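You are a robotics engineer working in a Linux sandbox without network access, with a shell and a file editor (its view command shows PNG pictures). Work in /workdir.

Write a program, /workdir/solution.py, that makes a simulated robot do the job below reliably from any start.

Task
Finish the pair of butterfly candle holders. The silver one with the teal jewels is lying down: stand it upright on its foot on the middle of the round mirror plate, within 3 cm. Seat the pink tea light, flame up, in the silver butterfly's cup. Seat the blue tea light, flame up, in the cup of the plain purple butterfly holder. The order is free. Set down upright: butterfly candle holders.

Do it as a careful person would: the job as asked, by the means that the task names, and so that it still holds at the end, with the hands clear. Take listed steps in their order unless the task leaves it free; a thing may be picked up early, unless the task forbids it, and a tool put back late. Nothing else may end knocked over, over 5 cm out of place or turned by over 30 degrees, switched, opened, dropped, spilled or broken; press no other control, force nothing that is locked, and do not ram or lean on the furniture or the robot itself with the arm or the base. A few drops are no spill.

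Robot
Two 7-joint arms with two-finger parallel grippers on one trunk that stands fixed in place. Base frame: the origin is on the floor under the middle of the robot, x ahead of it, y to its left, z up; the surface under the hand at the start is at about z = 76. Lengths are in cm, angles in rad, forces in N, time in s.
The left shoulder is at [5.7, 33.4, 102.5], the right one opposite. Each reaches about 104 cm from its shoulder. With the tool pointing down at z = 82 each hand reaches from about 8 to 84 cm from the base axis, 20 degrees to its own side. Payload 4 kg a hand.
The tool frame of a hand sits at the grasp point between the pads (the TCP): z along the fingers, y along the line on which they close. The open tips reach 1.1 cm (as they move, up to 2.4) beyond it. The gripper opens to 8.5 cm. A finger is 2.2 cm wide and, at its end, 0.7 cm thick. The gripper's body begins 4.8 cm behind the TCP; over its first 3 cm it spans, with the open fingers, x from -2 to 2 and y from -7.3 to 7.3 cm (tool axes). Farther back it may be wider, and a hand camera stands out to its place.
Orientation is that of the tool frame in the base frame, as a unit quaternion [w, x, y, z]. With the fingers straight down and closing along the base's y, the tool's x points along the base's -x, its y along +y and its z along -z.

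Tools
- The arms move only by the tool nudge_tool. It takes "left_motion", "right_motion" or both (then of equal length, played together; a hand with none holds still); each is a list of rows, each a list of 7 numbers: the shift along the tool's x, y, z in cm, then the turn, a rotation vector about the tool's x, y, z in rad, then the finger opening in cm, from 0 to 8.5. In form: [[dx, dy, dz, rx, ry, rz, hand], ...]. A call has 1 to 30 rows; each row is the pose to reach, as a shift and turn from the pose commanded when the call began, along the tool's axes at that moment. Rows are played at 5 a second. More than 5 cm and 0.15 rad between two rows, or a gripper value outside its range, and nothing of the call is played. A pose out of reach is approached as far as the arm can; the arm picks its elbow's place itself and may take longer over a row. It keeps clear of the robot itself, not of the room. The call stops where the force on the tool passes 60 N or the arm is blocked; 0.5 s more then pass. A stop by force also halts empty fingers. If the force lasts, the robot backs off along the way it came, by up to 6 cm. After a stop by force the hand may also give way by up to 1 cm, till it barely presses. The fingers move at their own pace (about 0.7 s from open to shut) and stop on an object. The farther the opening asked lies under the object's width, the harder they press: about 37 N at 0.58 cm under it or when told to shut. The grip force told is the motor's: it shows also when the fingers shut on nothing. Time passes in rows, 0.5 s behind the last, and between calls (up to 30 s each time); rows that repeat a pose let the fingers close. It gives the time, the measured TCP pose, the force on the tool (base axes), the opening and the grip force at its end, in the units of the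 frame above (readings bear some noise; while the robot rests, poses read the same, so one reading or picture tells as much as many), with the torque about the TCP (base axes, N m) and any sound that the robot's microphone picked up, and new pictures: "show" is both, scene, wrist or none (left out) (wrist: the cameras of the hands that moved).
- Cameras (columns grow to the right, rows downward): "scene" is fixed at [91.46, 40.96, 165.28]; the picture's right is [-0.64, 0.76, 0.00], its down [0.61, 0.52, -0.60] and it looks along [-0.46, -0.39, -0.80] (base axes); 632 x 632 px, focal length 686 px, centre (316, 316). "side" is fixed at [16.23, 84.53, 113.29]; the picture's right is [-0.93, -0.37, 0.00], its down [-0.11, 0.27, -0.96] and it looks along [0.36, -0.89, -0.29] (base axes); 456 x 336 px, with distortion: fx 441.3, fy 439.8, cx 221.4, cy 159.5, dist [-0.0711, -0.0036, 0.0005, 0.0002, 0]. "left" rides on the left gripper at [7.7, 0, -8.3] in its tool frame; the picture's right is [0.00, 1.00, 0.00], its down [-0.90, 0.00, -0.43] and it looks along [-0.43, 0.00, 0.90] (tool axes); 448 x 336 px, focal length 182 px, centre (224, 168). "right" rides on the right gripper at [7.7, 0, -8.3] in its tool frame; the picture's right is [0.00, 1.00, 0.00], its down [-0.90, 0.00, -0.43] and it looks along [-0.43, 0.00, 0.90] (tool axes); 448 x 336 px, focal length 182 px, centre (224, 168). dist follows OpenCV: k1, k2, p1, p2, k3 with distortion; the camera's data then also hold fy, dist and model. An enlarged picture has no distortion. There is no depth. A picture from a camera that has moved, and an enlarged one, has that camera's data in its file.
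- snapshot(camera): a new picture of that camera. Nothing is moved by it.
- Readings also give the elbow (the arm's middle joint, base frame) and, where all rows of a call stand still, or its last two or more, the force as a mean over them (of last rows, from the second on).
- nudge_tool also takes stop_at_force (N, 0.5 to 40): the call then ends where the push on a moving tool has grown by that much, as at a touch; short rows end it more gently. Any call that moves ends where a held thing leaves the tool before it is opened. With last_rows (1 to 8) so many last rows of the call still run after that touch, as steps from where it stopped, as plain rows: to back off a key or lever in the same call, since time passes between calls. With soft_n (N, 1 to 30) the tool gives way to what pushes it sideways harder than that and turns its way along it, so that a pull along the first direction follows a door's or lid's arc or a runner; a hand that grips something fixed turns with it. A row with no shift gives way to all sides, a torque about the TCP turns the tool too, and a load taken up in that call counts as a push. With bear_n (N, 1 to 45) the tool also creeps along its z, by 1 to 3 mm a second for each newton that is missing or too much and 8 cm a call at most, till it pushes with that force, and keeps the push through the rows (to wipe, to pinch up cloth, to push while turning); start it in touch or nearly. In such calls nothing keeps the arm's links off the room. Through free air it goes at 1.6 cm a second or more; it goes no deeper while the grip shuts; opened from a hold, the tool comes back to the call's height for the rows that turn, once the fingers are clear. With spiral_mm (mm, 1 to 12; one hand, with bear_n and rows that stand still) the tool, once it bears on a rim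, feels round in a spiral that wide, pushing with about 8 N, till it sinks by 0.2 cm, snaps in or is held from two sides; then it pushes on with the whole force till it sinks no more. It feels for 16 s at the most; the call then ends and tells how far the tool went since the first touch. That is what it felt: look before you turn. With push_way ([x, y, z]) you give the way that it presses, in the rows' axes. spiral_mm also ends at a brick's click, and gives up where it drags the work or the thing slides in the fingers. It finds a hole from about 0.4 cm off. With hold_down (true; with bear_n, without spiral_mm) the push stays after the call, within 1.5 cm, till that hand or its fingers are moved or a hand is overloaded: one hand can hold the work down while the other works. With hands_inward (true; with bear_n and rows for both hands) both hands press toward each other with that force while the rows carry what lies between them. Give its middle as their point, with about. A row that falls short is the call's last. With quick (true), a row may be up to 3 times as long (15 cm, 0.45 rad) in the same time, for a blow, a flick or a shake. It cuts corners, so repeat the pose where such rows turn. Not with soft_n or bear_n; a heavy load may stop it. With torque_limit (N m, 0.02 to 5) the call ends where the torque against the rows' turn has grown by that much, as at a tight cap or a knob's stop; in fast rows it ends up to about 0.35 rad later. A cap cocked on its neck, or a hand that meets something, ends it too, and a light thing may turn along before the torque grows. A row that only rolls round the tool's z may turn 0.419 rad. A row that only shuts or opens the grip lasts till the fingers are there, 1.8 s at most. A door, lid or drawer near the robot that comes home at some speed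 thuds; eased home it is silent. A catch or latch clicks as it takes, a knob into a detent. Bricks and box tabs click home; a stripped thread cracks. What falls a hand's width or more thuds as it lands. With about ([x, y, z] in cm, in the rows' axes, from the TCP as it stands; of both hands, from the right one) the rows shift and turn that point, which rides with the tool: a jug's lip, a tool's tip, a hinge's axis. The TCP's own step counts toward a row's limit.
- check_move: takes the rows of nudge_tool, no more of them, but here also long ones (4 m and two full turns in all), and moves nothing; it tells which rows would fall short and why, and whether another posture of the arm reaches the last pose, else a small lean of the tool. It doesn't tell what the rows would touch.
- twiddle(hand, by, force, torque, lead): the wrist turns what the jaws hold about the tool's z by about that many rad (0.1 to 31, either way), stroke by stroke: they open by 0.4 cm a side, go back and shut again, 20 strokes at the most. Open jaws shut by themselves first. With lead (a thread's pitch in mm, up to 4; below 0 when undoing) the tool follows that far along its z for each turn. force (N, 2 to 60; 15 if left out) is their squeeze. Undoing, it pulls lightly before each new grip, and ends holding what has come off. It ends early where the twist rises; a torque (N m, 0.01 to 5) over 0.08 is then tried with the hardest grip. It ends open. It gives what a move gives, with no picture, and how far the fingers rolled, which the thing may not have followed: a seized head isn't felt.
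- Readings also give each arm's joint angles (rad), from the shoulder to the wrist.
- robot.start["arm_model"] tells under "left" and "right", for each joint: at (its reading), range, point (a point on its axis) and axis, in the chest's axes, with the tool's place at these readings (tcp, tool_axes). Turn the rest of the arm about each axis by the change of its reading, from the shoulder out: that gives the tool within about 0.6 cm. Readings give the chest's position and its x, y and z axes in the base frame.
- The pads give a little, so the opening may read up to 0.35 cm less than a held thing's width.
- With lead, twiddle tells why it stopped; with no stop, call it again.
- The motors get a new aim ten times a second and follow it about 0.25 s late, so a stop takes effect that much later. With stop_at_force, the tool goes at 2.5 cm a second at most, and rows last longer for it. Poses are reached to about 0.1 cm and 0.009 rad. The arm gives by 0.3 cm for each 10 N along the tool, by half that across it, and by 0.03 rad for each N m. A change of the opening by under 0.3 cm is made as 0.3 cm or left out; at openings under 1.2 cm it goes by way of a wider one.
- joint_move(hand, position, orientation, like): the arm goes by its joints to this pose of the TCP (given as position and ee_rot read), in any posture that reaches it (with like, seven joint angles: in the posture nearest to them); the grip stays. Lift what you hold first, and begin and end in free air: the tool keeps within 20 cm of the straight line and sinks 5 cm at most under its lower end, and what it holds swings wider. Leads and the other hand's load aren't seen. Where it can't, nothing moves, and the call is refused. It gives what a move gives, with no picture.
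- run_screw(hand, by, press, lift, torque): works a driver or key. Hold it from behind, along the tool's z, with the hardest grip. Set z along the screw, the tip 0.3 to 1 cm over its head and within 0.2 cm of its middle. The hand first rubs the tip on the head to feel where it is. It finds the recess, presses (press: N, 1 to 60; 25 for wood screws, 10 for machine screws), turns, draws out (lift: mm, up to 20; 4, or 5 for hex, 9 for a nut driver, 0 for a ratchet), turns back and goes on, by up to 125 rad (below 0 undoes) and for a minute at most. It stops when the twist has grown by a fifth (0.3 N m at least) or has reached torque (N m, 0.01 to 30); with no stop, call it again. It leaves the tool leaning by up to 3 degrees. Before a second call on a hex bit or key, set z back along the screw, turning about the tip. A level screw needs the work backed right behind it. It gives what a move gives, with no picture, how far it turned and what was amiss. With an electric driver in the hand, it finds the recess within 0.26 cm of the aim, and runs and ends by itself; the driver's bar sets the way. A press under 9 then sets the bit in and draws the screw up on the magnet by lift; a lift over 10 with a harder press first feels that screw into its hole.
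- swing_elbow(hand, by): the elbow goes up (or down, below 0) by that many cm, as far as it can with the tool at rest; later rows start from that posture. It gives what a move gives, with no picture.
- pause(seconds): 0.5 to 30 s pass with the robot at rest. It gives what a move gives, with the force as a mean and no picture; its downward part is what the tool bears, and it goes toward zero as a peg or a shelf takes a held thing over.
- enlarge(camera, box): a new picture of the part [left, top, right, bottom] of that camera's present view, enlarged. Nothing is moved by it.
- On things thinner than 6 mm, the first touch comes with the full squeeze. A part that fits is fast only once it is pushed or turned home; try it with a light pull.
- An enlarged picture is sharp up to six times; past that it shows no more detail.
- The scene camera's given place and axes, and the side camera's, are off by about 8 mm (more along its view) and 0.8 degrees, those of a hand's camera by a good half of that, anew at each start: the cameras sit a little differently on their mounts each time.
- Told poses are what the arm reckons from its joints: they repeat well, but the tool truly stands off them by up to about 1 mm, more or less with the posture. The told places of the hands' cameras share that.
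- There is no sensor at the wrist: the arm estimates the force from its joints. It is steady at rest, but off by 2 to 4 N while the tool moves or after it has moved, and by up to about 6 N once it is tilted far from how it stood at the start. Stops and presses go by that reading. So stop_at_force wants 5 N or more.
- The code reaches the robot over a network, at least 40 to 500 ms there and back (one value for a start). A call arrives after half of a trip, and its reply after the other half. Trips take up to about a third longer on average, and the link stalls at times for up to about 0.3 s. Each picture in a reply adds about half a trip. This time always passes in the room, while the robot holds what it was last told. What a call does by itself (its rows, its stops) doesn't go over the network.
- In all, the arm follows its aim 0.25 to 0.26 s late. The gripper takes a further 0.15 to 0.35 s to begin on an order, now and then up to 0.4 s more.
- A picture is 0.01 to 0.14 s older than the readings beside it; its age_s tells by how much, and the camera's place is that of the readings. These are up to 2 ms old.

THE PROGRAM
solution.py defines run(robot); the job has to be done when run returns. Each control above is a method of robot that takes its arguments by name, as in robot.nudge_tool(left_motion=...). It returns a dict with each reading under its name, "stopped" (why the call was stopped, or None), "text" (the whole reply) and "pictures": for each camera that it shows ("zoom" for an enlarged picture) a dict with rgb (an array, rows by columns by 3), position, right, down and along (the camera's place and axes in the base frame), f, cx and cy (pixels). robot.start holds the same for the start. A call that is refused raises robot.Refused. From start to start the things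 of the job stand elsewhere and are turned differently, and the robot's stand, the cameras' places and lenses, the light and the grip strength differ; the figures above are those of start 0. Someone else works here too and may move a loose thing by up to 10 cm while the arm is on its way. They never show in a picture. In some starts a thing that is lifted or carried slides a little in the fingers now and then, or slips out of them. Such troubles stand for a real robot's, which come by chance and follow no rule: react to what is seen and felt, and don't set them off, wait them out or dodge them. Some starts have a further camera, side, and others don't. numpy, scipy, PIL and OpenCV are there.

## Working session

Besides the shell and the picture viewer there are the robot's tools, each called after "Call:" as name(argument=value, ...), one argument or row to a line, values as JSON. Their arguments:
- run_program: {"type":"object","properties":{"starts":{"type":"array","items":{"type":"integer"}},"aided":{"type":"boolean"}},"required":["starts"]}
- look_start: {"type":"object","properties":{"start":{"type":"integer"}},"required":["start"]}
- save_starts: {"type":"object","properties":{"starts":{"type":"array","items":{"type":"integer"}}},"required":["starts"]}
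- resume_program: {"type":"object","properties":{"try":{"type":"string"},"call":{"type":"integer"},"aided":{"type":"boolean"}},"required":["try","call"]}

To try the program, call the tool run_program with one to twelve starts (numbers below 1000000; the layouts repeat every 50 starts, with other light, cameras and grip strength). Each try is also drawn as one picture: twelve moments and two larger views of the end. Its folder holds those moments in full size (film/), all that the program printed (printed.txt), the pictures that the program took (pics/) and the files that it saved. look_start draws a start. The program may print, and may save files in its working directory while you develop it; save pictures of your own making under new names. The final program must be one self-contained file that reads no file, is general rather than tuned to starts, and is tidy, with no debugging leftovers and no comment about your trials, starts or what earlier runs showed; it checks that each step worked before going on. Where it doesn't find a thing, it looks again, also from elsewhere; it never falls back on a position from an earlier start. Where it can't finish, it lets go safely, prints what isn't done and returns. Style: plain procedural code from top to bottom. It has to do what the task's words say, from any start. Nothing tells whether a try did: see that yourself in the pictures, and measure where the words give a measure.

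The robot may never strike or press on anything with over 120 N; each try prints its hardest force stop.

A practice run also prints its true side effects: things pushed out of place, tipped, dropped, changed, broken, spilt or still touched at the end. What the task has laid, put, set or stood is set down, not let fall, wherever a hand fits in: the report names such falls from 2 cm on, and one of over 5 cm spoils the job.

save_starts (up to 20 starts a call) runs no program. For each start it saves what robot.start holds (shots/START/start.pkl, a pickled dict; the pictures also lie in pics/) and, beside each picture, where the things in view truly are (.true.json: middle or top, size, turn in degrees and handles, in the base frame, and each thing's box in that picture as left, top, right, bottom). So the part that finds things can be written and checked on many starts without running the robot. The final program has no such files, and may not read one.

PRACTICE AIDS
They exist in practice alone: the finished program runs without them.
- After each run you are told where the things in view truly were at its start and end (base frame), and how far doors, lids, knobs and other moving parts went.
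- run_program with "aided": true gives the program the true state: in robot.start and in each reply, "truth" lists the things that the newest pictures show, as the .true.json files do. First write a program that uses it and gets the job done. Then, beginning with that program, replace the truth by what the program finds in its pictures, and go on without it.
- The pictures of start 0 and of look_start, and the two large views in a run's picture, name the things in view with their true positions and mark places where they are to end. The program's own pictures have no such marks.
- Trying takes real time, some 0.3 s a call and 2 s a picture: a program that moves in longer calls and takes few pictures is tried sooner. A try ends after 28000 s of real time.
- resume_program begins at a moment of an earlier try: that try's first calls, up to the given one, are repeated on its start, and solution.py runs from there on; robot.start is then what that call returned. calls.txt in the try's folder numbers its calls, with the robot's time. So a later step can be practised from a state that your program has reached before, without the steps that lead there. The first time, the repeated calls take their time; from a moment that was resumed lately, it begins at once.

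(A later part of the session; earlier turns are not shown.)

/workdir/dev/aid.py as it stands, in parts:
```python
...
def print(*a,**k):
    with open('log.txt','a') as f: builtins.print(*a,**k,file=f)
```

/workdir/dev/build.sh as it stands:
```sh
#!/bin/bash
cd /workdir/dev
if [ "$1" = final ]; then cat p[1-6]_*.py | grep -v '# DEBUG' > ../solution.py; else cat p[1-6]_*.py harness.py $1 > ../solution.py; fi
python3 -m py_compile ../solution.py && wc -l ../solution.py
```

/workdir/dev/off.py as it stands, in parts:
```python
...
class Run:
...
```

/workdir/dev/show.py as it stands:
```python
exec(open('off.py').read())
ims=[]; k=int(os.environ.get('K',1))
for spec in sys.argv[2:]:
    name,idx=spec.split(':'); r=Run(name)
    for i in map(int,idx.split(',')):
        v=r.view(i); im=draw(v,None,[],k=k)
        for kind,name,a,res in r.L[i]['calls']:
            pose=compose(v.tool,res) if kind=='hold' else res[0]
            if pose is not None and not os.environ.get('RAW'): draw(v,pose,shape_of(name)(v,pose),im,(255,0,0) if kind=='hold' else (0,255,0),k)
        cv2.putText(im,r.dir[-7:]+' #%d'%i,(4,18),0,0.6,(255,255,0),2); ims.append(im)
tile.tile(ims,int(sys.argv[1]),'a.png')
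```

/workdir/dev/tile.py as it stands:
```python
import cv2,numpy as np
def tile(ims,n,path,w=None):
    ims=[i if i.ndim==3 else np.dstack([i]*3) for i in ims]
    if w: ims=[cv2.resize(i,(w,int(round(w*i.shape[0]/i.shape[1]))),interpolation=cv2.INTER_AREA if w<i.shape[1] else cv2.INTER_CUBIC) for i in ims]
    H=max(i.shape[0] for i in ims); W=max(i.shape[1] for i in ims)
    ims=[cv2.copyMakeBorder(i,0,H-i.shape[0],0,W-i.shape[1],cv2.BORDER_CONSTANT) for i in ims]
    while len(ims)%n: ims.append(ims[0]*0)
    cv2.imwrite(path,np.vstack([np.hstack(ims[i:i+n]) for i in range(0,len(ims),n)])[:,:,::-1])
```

```bash
cd /workdir/dev; sed -n 140,290p p4_vision.py; cat p5_find.py
```

```text
    maps = np.zeros((2, 16, *grid.shape[:2]), np.float32)
    for k, normal in enumerate(circle(1, count=16)[:, :2].astype(np.float32)):
        _, belief, colour_ends = edge_belief(view, name, grid, normal, poses[0][0])
        for tinted, response in enumerate((belief, belief * colour_ends)):
            maps[tinted, k, 1:-1, 1:-1] = cv2.blur(cv2.dilate(response, disc), (3, 3))[1:-1, 1:-1]
    ranked = []
    for pose in poses:
        outline = shape(view, pose)
        outline = outline[np.random.default_rng(0).permutation(len(outline))[:160]]
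        normals = outline_pixels(view, pose, outline)[1]
        sector = np.floor(np.arctan2(normals[:, 1], normals[:, 0]) * 8 / np.pi).astype(int)
        pixels = project(view, apply(pose, outline[:, :3]) + shifts[:, None])
        column, row = np.moveaxis(np.clip(pixels + 0.5, 0, grid[-1, -1]).astype(int), -1, 0)
        score = maps[outline[:, 9].astype(int), sector, row, column].sum(1) / (len(outline) + 15)
        ranked.append((score.max(), shifted(pose, shifts[score.argmax()])))
    return [pose for _, pose in sorted(ranked, key=lambda entry: -entry[0])[:count]]


def shifts_within(reach, step, axes=2):
    """A grid of shifts over the table, or through space."""
    line = np.arange(-int(reach / step), int(reach / step) + 1) * step
    return np.stack(np.meshgrid(line, line, line if axes == 3 else [0.0]), -1).reshape(-1, 3)


def freedom_of(shift=(0, 0, 0), swing=(0, 0, 0), axes=np.eye(3)):
    """Twists along and about the axes, of the given sizes."""
    twists = np.diag(np.r_[shift, swing].astype(float))
    return (twists @ np.kron(np.eye(2), axes.T))[twists.any(1)]


# ---------------------------------------------------------------- outlines of the things

def polyline(corners, spacing):
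    """Evenly spaced points on the line through the corners, and its direction there."""
    corners = np.asarray(corners, float)
    way = np.r_[0, np.cumsum(np.linalg.norm(np.diff(corners, axis=0), axis=1))]
    at = np.arange(spacing / 2, way[-1], spacing)
    ahead, behind = (np.column_stack([np.interp(at + d, way, c) for c in corners.T]) for d in (0.04, -0.04))
    return (ahead + behind) / 2, unit(ahead - behind)


def lathe(profile, eye, count, tinted, creases=True):
    """The visible edges of a convex body of revolution round the z axis; the profile is (radius, height) going up."""
    radius, height = np.transpose(profile)
    out, up = np.diff(height), -np.diff(radius)
    ring, inside = circle(1, count=count), (0, 0, (height[0] + height[-1]) / 2)
    facing = out[:, None] * (ring @ eye - radius[:-1, None]) + (up * (eye[2] - height[:-1]))[:, None] > 0
    parts = []
    for k in range(1, len(profile) - 1):
        border = facing[k - 1] != facing[k]
        edge = edge_points(radius[k] * ring + height[k] * UP, np.cross(UP, ring), inside, border & tinted)
        parts.append(edge[border | facing[k] & creases])
    for k in np.nonzero(out > 0.25)[0]:
        cosine = (radius[k] - up[k] * (eye[2] - height[k]) / out[k]) / np.hypot(*eye[:2])
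        for side in (1, -1) if abs(cosine) < 1 else ():
            ends = [(radius[i], 0, height[i]) for i in (k, k + 1)] @ turn("z", heading_of(eye) + side * np.arccos(cosine)).T
            parts.append(edge_points(*polyline(ends, 0.2), inside, tinted))
    return np.vstack(parts)


def behind_wings(eye, points):
    """Which points, in a holder's frame, the wings hide from the eye."""
    hidden = np.zeros(len(points), bool)
    for side in (1, -1):
        hinge, out = on_wing([(0, 0), (1, 0)], side)
        normal = np.cross(out - hinge, UP)
        near, far = (eye - hinge) @ normal, (points - hinge) @ normal
        crossing = eye + (points - eye) * (near / (near - far + 1e-9))[:, None] - hinge
        flat = np.column_stack([crossing @ (out - hinge), crossing[:, 2]])
        for i in np.nonzero((near * far < 0) & (np.abs(far) > 0.05))[0]:
            hidden[i] |= cv2.pointPolygonTest(WING_OUTLINE.astype(np.float32), tuple(flat[i]), False) > 0
    return hidden


def hand_shape(view, pose):
    """The edges of the open finger pads and of the palm."""
    edges = np.array([((0.862, 4.92, 1.09), (0.862, 4.35, 1.09), (0, 4.6, 0)),  # two ends and a point inside
                      ((0.55, 4.25, 1.09), (-0.8, 4.25, 1.09), (0, 4.6, 0)),
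                      ((-1.066, 4.25, 0.5), (-1.066, 4.25, -2.2), (0, 4.6, -1)),
                      ((0.862, 5.058, 0.3), (0.862, 5.058, 0.95), (0, 4.6, 0)),
                      ((1.03, 1.45, -4.81), (1.03, 0.88, -4.81), (1, 1, -5.5)),
                      ((1.03, 0.7, -4.834), (1.03, 0.15, -4.982), (1, 0.4, -5.5))])
    return np.vstack([edge_points(*polyline(edge[:2] * (1, side, 1), 0.09), edge[2] * (1, side, 1), True)
                      for edge in edges for side in (1, -1)])


def table_shape(view, pose):
    """From the table's near right corner: its two edges, the dark tray and the glue gun's mat."""
    lines = [[(0, 110), (0, 0), (60, 0)], [(27.3, 32.5), (27.3, 19.8), (33.9, 19.8), (33.9, 32.5), (27.3, 32.5)],
             [(46.2, 38.8), (27.5, 38.1), (26.8, 61.8), (45.3, 62.5)]]
    outline = np.vstack([edge_points(*polyline(np.pad(line, ((0, 0), (0, 1))), 1.3), UP, False) for line in lines])
    return outline[in_sight(view, apply(pose, outline[:, :3]))]


def light_outline(name, eye):
    radius = HELD_RADIUS[name] if name == S.held else LIGHT_RADIUS
    body = [(0, 0.07), (radius, 0.07), (radius, 1.65), (radius - 0.087, LIGHT_HEIGHT), (0, LIGHT_HEIGHT)]
    flame = [(0.2, 2.1), (0.416, 2.41), (0.306, 3.0), (0.05, FLAME_HEIGHT), (0, FLAME_HEIGHT)]
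    body, flame = lathe(body, eye, 60, True), lathe(flame, eye, 20, False, False)
    share = (LIGHT_HEIGHT - eye[2]) / (flame[:, 2] - eye[2])
    under = np.linalg.norm(eye[:2] + share[:, None] * (flame[:, :2] - eye[:2]), axis=1) < LIGHT_RADIUS
    return np.vstack([body, flame[(flame[:, 2] < 3.5) & ~(under & (eye[2] < LIGHT_HEIGHT))]])


def holder_outline(name, eye):
    ring, cup, tinted = circle(1, count=72), np.array([0, CUP_Y, CUP_RIM]), name == "purple"
    flat, along = polyline(WING_OUTLINE[2:-1], 0.35)
    parts = [edge_points(FOOT_RADIUS * ring + 0.04 * UP, np.cross(UP, ring), 0 * UP, tinted)]
    if eye[2] > CUP_RIM + 0.3 * np.hypot(*eye[:2]):
        parts.append(edge_points(cup + CUP_RADIUS * ring, np.cross(UP, ring), cup, False))
    for side in (1, -1):
        points = on_wing(flat, side)
        parts.append(edge_points(points, on_wing(flat + along, side) - points,
                                 on_wing(flat + 0.3 * along[:, ::-1] * (1, -1), side), tinted))
    if name == "silver":
        sight = eye - JEWELS
        jewels = JEWELS[sight[:, 0] * np.sign(JEWELS[:, 0]) * np.tan(WING_FOLD) > sight[:, 1]]
        across = unit(np.cross(jewels - eye, (0.3, 0.2, 1)))
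        upward = unit(np.cross(jewels - eye, across))
        parts += [edge_points(jewels + 0.2 * (c * across + s * upward), c * upward - s * across, jewels, True)
                  for c, s, _ in circle(1, count=4)]
    return np.vstack(parts)


def shape_of(name):
    """The function that gives what a view shows of the thing's outline at a pose."""
    def shape(view, pose):
        eye = apply(invert(pose), view.pose[0])
        if name == "mirror":
            ring = circle(1, count=90)
            outline = edge_points(MIRROR_RADIUS * ring + MIRROR_HEIGHT * UP, np.cross(UP, ring), MIRROR_HEIGHT * UP, False)
        else:
            outline = light_outline(name, eye) if name in LIGHTS else holder_outline(name, eye)
        points = apply(pose, outline[:, :3])
        seen = in_sight(view, points)
        for other, place in {**S.things, name: pose}.items():
            if other in HOLDERS and np.linalg.norm(place[0] - pose[0]) < 25:
                local = apply(invert(place), points)
                own_jewel = (other == name == "silver") & (outline[:, 9] > 0)
                seen &= own_jewel | ~behind_wings(apply(invert(place), view.pose[0]), local)
                if name in LIGHTS:
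                    seen &= (np.hypot(local[:, 0], local[:, 1] - CUP_Y) > CUP_RADIUS + 0.3) | (local[:, 2] > CUP_RIM)
            elif other == S.held and name not in LIGHTS:
                seen &= sample(tint_map(view, other), project(view, points)[None])[0] < 0.5
        return outline[seen]
    return shape


# ---------------------------------------------------------------- finding the things

# So much of its outline has to be borne out for a thing to count as still in its place, as seen, and as plainly seen.
GLIMPSED, SURE, PLAIN = 0.22, 0.3, 0.4
# How a thing can lie on a flat top, as the direction in its own frame that points up.
LIGHT_RESTS = unit(np.array([(0, 0, 1), (-1, 0, 0), (-0.748, 0, -0.664)], float))
HOLDER_RESTS = unit(np.array([(0, 0, 1), (0, -0.9205, -0.3907), (0, 0.987, -0.16),
                              (0.776, -0.628, 0.051), (-0.776, -0.628, 0.051)], float))


def calibrate(hand, reading):
    """Find the colour of the light and, from the open fingers, how the hand's camera truly sits."""
    rgb = reading["pictures"][hand]["rgb"].reshape(-1, 3).astype(float)
    white = np.median(rgb[(rgb.mean(1) > np.median(rgb.mean(1))) & (rgb.max(1) < 250)], axis=0)
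    told = compose(invert(tool_pose(hand, reading)), told_pose(reading["pictures"][hand]))
    S.cameras[hand] = SimpleNamespace(white=white / white[1], told=told, mount=told)
    view = view_of(reading, hand, hand)
    rough = likely_poses(view, "hand", hand_shape, [view.tool], shifts_within(2.2, 0.16, 3), 3)[0]
    seen, share = fit(view, "hand", hand_shape, rough, freedom_of([0.4] * 3, [0.005] * 3), 9, view.pose[0])
    if share > SURE:
        S.cameras[hand].mount = compose(invert(seen), view.pose)


def snapshot(hand):
    return view_of({**S.reading, **S.robot.snapshot(camera=hand)}, hand, hand)


def close_up(hand, place, radius):
    """An enlarged view of what lies within the radius round the place."""
    whole = S.robot.start["pictures"][hand]
    size = np.array(whole["rgb"].shape[1::-1])
    view = SimpleNamespace(pose=compose(tool_pose(hand), S.cameras[hand].mount), f=whole["f"],
                           centre=np.array([whole["cx"], whole["cy"]]))
    half = size / 2 * np.clip(2 * radius * pixels_per_cm(view, place) / size[1], 1 / 6, 1)
    centre = np.clip(project(view, place), half, size - half)
    box = np.r_[centre - half, centre + half].round().astype(int).tolist()
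    return view_of({**S.reading, **S.robot.enlarge(camera=hand, box=box)}, "zoom", hand)


def rests_of(name):
    return LIGHT_RESTS if name in LIGHTS else HOLDER_RESTS[:1 if name == "mirror" else None]


def resting(name, up, heading, place):
    """The pose of the thing with the direction `up` of its frame pointing up and its middle over the place."""
    R = turn("z", heading) @ rotmat(np.cross(up, UP) / np.sinc(np.arccos(up[2]) / np.pi))
    origin = np.r_[(place - middle_of(name, (np.zeros(3), R)))[:2], TABLE_Z]
    if name == "mirror":
        return origin, R
    if "mirror" in S.things and np.linalg.norm(origin - S.things["mirror"][0]) < MIRROR_RADIUS - 1:
        origin[2] += MIRROR_HEIGHT
    if name in LIGHTS and cup_near(place, 1.2):
        origin[2] = cup_of(S.things[cup_near(place, 1.2)])[2]
    return origin - (cloud_of(name) @ R[2]).min() * UP, R


def nearest_rest(name, pose):
    """The pose in which the thing would lie flat that is most like this one."""
    if name in LIGHTS:
        up = LIGHT_RESTS[np.abs(np.arccos(LIGHT_RESTS[:, 2]) - tilt_of(pose)).argmin()]
        return resting(name, up, heading_of(pose[1][:, 2]) * (up[2] < 1), middle_of(name, pose))
    up = rests_of(name)[(rests_of(name) @ pose[1][2]).argmax()]
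    spin = pose[1] @ resting(name, up, 0, pose[0])[1].T
    return resting(name, up, np.arctan2(spin[1, 0] - spin[0, 1], spin[0, 0] + spin[1, 1]), middle_of(name, pose))


def possible(name, pose):
    """Nothing is sunk into the table or stands on its head, and no light hangs flame down in a cup."""
    in_cup = name in LIGHTS and cup_near(middle_of(name, pose), CUP_RADIUS)
    return apply(pose, cloud_of(name))[:, 2].min() > TABLE_Z - 0.8 and tilt_of(pose) < (1.9 if in_cup else 2.6)


def refine(view, name, pose, reach):
    """Fit a roughly known pose, as lying flat unless the picture clearly says otherwise; the pose and its share."""
    shape, pivot = shape_of(name), middle_of(name, pose)
    reach = max(reach * pixels_per_cm(view, pivot), 5)
    sliding = freedom_of([0.4, 0.4, 0.06], [0.004, 0.004, 0.08])
    flat, share = fit(view, name, shape, nearest_rest(name, pose), sliding, reach, pivot)
    share *= possible(name, flat)
    if name != "mirror" and share < 0.6:
        free, free_share = fit(view, name, shape, pose, freedom_of([0.4] * 3, [0.12] * 3), 1.5 * reach, pivot)
        if free_share > share + 0.1 and possible(name, free):
            return free, free_share
    return flat, share


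def track(view, name, reach):
    """The pose and the share of a thing that should lie within `reach` of where it was last seen."""
    scale, best = pixels_per_cm(view, S.things[name][0]), (None, 0.0)
    step = max(reach / 12, 1 / scale)
    for guess in (S.things[name], nearest_rest(name, S.things[name])):
        rough = likely_poses(view, name, shape_of(name), [guess], shifts_within(reach, step), 1 + step * scale)[0]
        pose, share = refine(view, name, rough, 0.3)
        best = (pose, share) if share > best[1] else best
        if share > PLAIN:
            break
    return best


def search(view, name, place, reach):
    """The pose and the share of a thing that lies somehow within `reach` of the place, and mostly in sight."""
    scale, best = pixels_per_cm(view, place), (None, 0.0)
    step = max(reach / 18, 1.5 / scale)
    for rank, up in enumerate(rests_of(name)):
        unusual = 0.08 * (rank > (name == "silver"))
        count = 48 if name in HOLDERS else 1 if up[2] == 1 else 24
        poses = [resting(name, up, 2 * np.pi * k / count, place) for k in range(count)]
        for rough in likely_poses(view, name, shape_of(name), poses, shifts_within(reach, step), 1 + 0.5 * step * scale):
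            pose, share = refine(view, name, rough, 0.6)
            share = share * min(in_sight(view, apply(pose, cloud_of(name))).mean() / 0.9, 1) - unusual
            best = (pose, share) if share > best[1] else best
        if best[1] > PLAIN + 0.05:
            break
    return best


def colour_places(view, name):
    """(Liking, place) for the patches of the thing's colour within the arms' reach."""
    height, size = (4.0, 3.0) if name in HOLDERS else (1.5, 1.3)
    grid = np.dstack(np.meshgrid(np.arange(-3, 54, 0.5), np.arange(0, 160, 0.5), [height])) + S.corner
    density = cv2.GaussianBlur(sample(tint_map(view, name), project(view, grid)), (0, 0), 2 * size)
    peaks = (density == ndimage.maximum_filter(density, 15)) & (density > (0.01 if name == "silver" else 0.12))
    peaks &= np.min([box_distance(grid - height * UP, S.corner + box) for box in TABLE_BOXES[:-1]], axis=0) > 0
    around = cv2.GaussianBlur(density, (0, 0), 4 * size)
    return list(zip((density - around)[peaks], grid[peaks]))


def mirror_places(view):
    """(Liking, place) for the circles of the mirror's size."""
    tiles = [(S.corner + (x, y, 0), np.eye(3)) for x in (10, 22, 34) for y in range(30, 130, 12)]
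    tiles = [tile for tile in tiles if in_sight(view, tile[0])]
    poses = likely_poses(view, "mirror", shape_of("mirror"), tiles, shifts_within(6.5, 0.3), 1) if tiles else []
    return [(share, pose[0]) for pose, share in (refine(view, "mirror", pose, 0.5) for pose in poses)]


def best_hands(views, place):
    """The hands whose cameras have the place in sight, the nearer one first."""
    views = [view for view in views if in_sight(view, place + circle(2.0, count=6)).all()]
    return [view.hand for view in sorted(views, key=lambda view: np.linalg.norm(view.pose[0] - place))]


def find(name, views):
    """Look for the thing where it was last seen, then wherever something like it shows; its pose and its share."""
    radius = {"mirror": 9.0, "purple": 11.0, "silver": 11.0}.get(name, 4.5)
    places, best = [], (None, 0.0)
    if name in S.things:
        places.append(middle_of(name, S.things[name]))
        for hand in best_hands(views, places[0]) if name not in S.doubted else ():
            view = close_up(hand, places[0], radius)
            reach = 0.8 * pixels_per_cm(view, places[0])
            share = fit(view, name, shape_of(name), S.things[name], freedom_of([0.25] * 3), reach)[1]
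            share += 0.06 * (name not in LIGHTS)
            best = (S.things[name], share) if share > best[1] else best
            if best[1] > PLAIN:
                return best
    likely = [entry for view in views for entry in (mirror_places(view) if name == "mirror" else colour_places(view, name))]
    for _, place in sorted(likely, key=lambda entry: -entry[0]):
        if all(np.linalg.norm((place - other)[:2]) > 0.35 * radius for other in places):
            places.append(place)
    for place in places[:6]:
        reach = {"silver": 10.0, "purple": 5.0}.get(name, 2.5)
        for hand in best_hands(views, place):
            pose, share = search(close_up(hand, place, radius + 0.4 * reach), name, place, reach)
            share -= 0.08 * (name in S.things and np.linalg.norm(place - places[0]) > (30 if name in LIGHTS else 16))
            best = (pose, share) if share > best[1] else best
            if best[1] > PLAIN:
                return best
    return best


def find_table(view):
    """Find the table's near right corner, which tells where the fixed things on it stand."""
    rough = likely_poses(view, "table", table_shape, [(S.corner, np.eye(3))], shifts_within(18, 0.3), 1)[0]
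    pose, share = fit(view, "table", table_shape, rough, freedom_of([1, 1, 0], [0, 0, 0.005]), 5)
    found = share > 0.25
    if found:
        S.corner = pose[0]
    return found
```

```bash
cd /workdir/dev; python3 show.py 3 036_start34:56,57,58 036_start47:70,78,83; python3 - <<'E'
exec(open('off.py').read())
r=Run('036_start34')
for i in (56,57,58): print([ (t['centre'],t['yaw'],t['tilt']) for t in r.L[i]['raw'] if 'jewel' in t['name']])
r=Run('036_start47')
for i in (65,70,78,83,84): print([ (t['centre'],t['yaw'],t['tilt']) for t in r.L[i]['raw'] if 'jewel' in t['name']])
E
```

```text
[([55.2, -2.2, 81.6], -134.0, 3)]
[([49.3, -0.8, 83.5], -121.0, 27)]
[([48.6, -0.3, 81.7], -121.0, 0)]
[([53.5, -25.3, 82.2], -67.0, 14)]
[([52.3, -27.5, 81.7], -77.0, 4)]
[([52.3, -27.5, 81.7], -77.0, 4)]
[([52.3, -27.5, 81.7], -77.0, 4)]
[([52.3, -27.5, 81.7], -77.0, 4)]
```

View /workdir/dev/a.png

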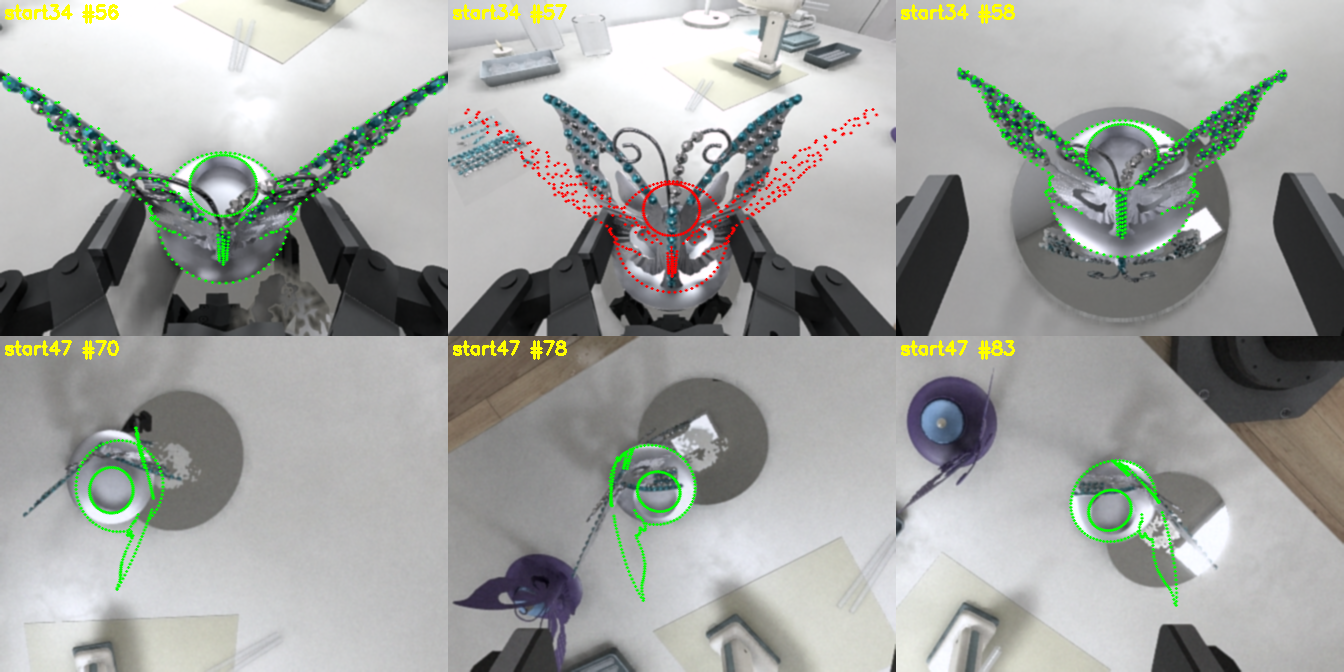

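```bash
cd /workdir/runs; for f in $(grep -L INJECT 0[2-3]*/log.txt); do grep -H "hold silver" $f; done | cut -c1-150 | awk '{$2="";print}' | tail -60; echo; grep -h -E "left the tool|not held right|slid|tipped" $(for f in 0[1-3]*/; do grep -q INJECT $f/log.txt 2>/dev/null || echo $f/printed.txt; done) 2>/dev/null | cut -c1-60 | sort | uniq -c; for f in $(grep -L INJECT 0[1-3]*/log.txt); do grep -E "JOB|left the tool|HOLD FAILED" $f | grep -B1 -E "stop |HOLD" | grep JOB | awk -v f=$f '{print f,$3}'; done
```

```text
022_start34/log.txt:  hold silver #28 gap 7.37 36.7 [ 0.03 -0.06 -0.02] [ 1.26 -1.98 0.04] err [ 0.05 -0.05 0.04] 0.8deg
022_start35/log.txt:  hold silver #27 gap 7.34 34.1 [ 0.09 -0.01 0.01] [ 0.26 -0.08 0.09] err [-0. -0.08 -0. ] 0.2deg
022_start36/log.txt:  hold silver #37 gap 7.36 22.2 [0.14 0. 0.14] [-0.27 0.02 -0.37] err [-0.01 0.17 -0.04] 1.0deg
022_start37/log.txt:  hold silver #26 gap 7.36 20.0 [-0.01 0.13 0.04] [-2.67 -1.96 0.1 ] err [ 0.03 0.02 -0.03] 1.2deg
022_start38/log.txt:  hold silver #28 gap 7.36 37.9 [ 0.08 -0.06 0.06] [0.36 0.19 0.09] err [-0.09 -0.01 -0.01] 0.4deg
022_start39/log.txt:  hold silver #27 gap 7.35 29.0 [ 0.15 -0.01 0.13] [-0.11 0.23 -0.12] err [ 0.12 -0.06 -0.1 ] 1.2deg
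022_start40/log.txt:  hold silver #26 gap 7.35 40.5 [0.11 0.04 0.01] [-0.57 -0.15 -0.26] err [-0.03 -0.06 0.05] 0.7deg
022_start41/log.txt:  hold silver #30 gap 7.35 34.4 [0.09 0.01 0.03] [-0.2 -0.04 0.02] err [0.01 0.02 0.09] 0.3deg
023_start36/log.txt:  hold silver #26 gap 7.04 20.8 [0. 0. 0.] [0. 0. 0.] err [-0.19 -0.03 -0.15] 17.4deg BAD
023_start42/log.txt:  hold silver #28 gap 7.36 40.4 [-0.03 -0.17 -0.18] [ 3.92 -2.81 -0.52] err [ 0.14 -0.05 0.04] 1.7deg
023_start43/log.txt:  hold silver #28 gap 7.37 33.5 [ 0.1 -0.01 0.11] [0.04 0.08 0.23] err [-0.04 -0.1 0. ] 1.2deg
023_start44/log.txt:  hold silver #26 gap 7.35 33.5 [ 0.09 -0.01 0.08] [ 0.19 -0.15 -0.24] err [0.01 0.12 0.03] 0.5deg
023_start45/log.txt:  hold silver #26 gap 7.35 36.3 [0.1 0.01 0.08] [-0.2 -0.27 -0.41] err [0.11 0.05 0.1 ] 0.4deg
023_start46/log.txt:  hold silver #38 gap 7.36 34.2 [0.13 0.01 0.06] [-0.09 0.07 0.04] err [ 0.03 -0.03 0.11] 0.5deg
023_start47/log.txt:  hold silver #37 gap 7.37 31.5 [ 0.09 -0.01 0.06] [-0.21 -0.6 0.1 ] err [ 0.04 -0.04 0.03] 0.5deg
023_start48/log.txt:  hold silver #38 gap 7.35 42.2 [0.1 0.04 0. ] [-0.47 -0.15 -0.23] err [-0.09 -0.03 0.02] 0.2deg
023_start49/log.txt:  hold silver #36 gap 7.36 41.3 [ 0.06 -0. 0.04] [-0.1 -0.5 -0.18] err [ 0. 0.03 -0.02] 0.9deg
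034_start10410/log.txt:  hold silver #49 gap 7.37 26.6 [0.13 0.04 0.11] [-0.8 0.08 -0.05] err [ 0.01 -0.03 0.1 ] 0.4deg
035_start10410/log.txt:  hold silver #38 gap 7.37 27.0 [ 0.06 -0.07 0.05] [ 1.78 -1.5 -0.31]
035_start20045/log.txt:  hold silver #26 gap 7.33 35.8 [ 0.02 -0.32 -0.3 ] [ 7.06 -2.67 -0.61]
035_start20109/log.txt:  hold silver #26 gap 7.36 28.2 [ 0.07 -0. -0.01] [-0.08 -0.32 -0.07]
035_start20220/log.txt:  hold silver #27 gap 7.36 37.0 [0.07 0. 0.06] [-0.02 -0.58 -0.11]
035_start20330/log.txt:  hold silver #26 gap 7.35 39.2 [ 0.15 -0.01 0.09] [0.13 0.45 0.11]
035_start20438/log.txt:  hold silver #40 gap 7.28 28.3 [-0.01 0.35 -0.29] [-8.64 -2.77 1.18]

      4 Setback: the blue tea light is not held right
      1 Setback: the left arm stopped: stopped in row 19 (left hand)
      3 Setback: the left arm stopped: stopped in row 6 (left hand):
      1 Setback: the left arm stopped: stopped in row 7 (left hand):
      1 Setback: the right arm stopped: stopped in row 1 (right hand
      1 Setback: the right arm stopped: stopped in row 11 (right han
      1 Setback: the right arm stopped: stopped in row 14 (right han
      1 Setback: the right arm stopped: stopped in row 3 (right hand
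      1 Setback: the right arm stopped: stopped in row 4 (right hand
      1 Setback: the silver holder is not held right
013_start6/log.txt blue
013_start6/log.txt blue
015_start17/log.txt blue
023_start48/log.txt blue
034_start10410/log.txt pink
035_start20438/log.txt blue
```

```bash
cd /workdir/dev; ./build.sh final; python3 tidy.py; cp ../solution.py safe_v4.py; grep -n -i -E "debug|truth|open\(|pickle|trial|practice" ../solution.py
```

```text
1584 ../solution.py
unused top: ['run']
hand_shape unused {'view', 'pose'}
S {}
job {'hand': {'Load'}, 'grip': {'Load'}, 'name': {'Load'}, 'opening': {'Load'}, 'shut': {'Load'}, 'release': {'Load'}, 'carried': {'Load'}, 'width': {'Load'}, 'cost': {'Load'}}
long lines []
['            print("Could not set it aside:", setback)', '            print("Setback:", setback)', '        print(f"Not done: the {LABELS[name]} is not in its place.")', '        print("Done: the silver holder stands on the mirror and both tea lights are seated.")']
triple blanks 0
```

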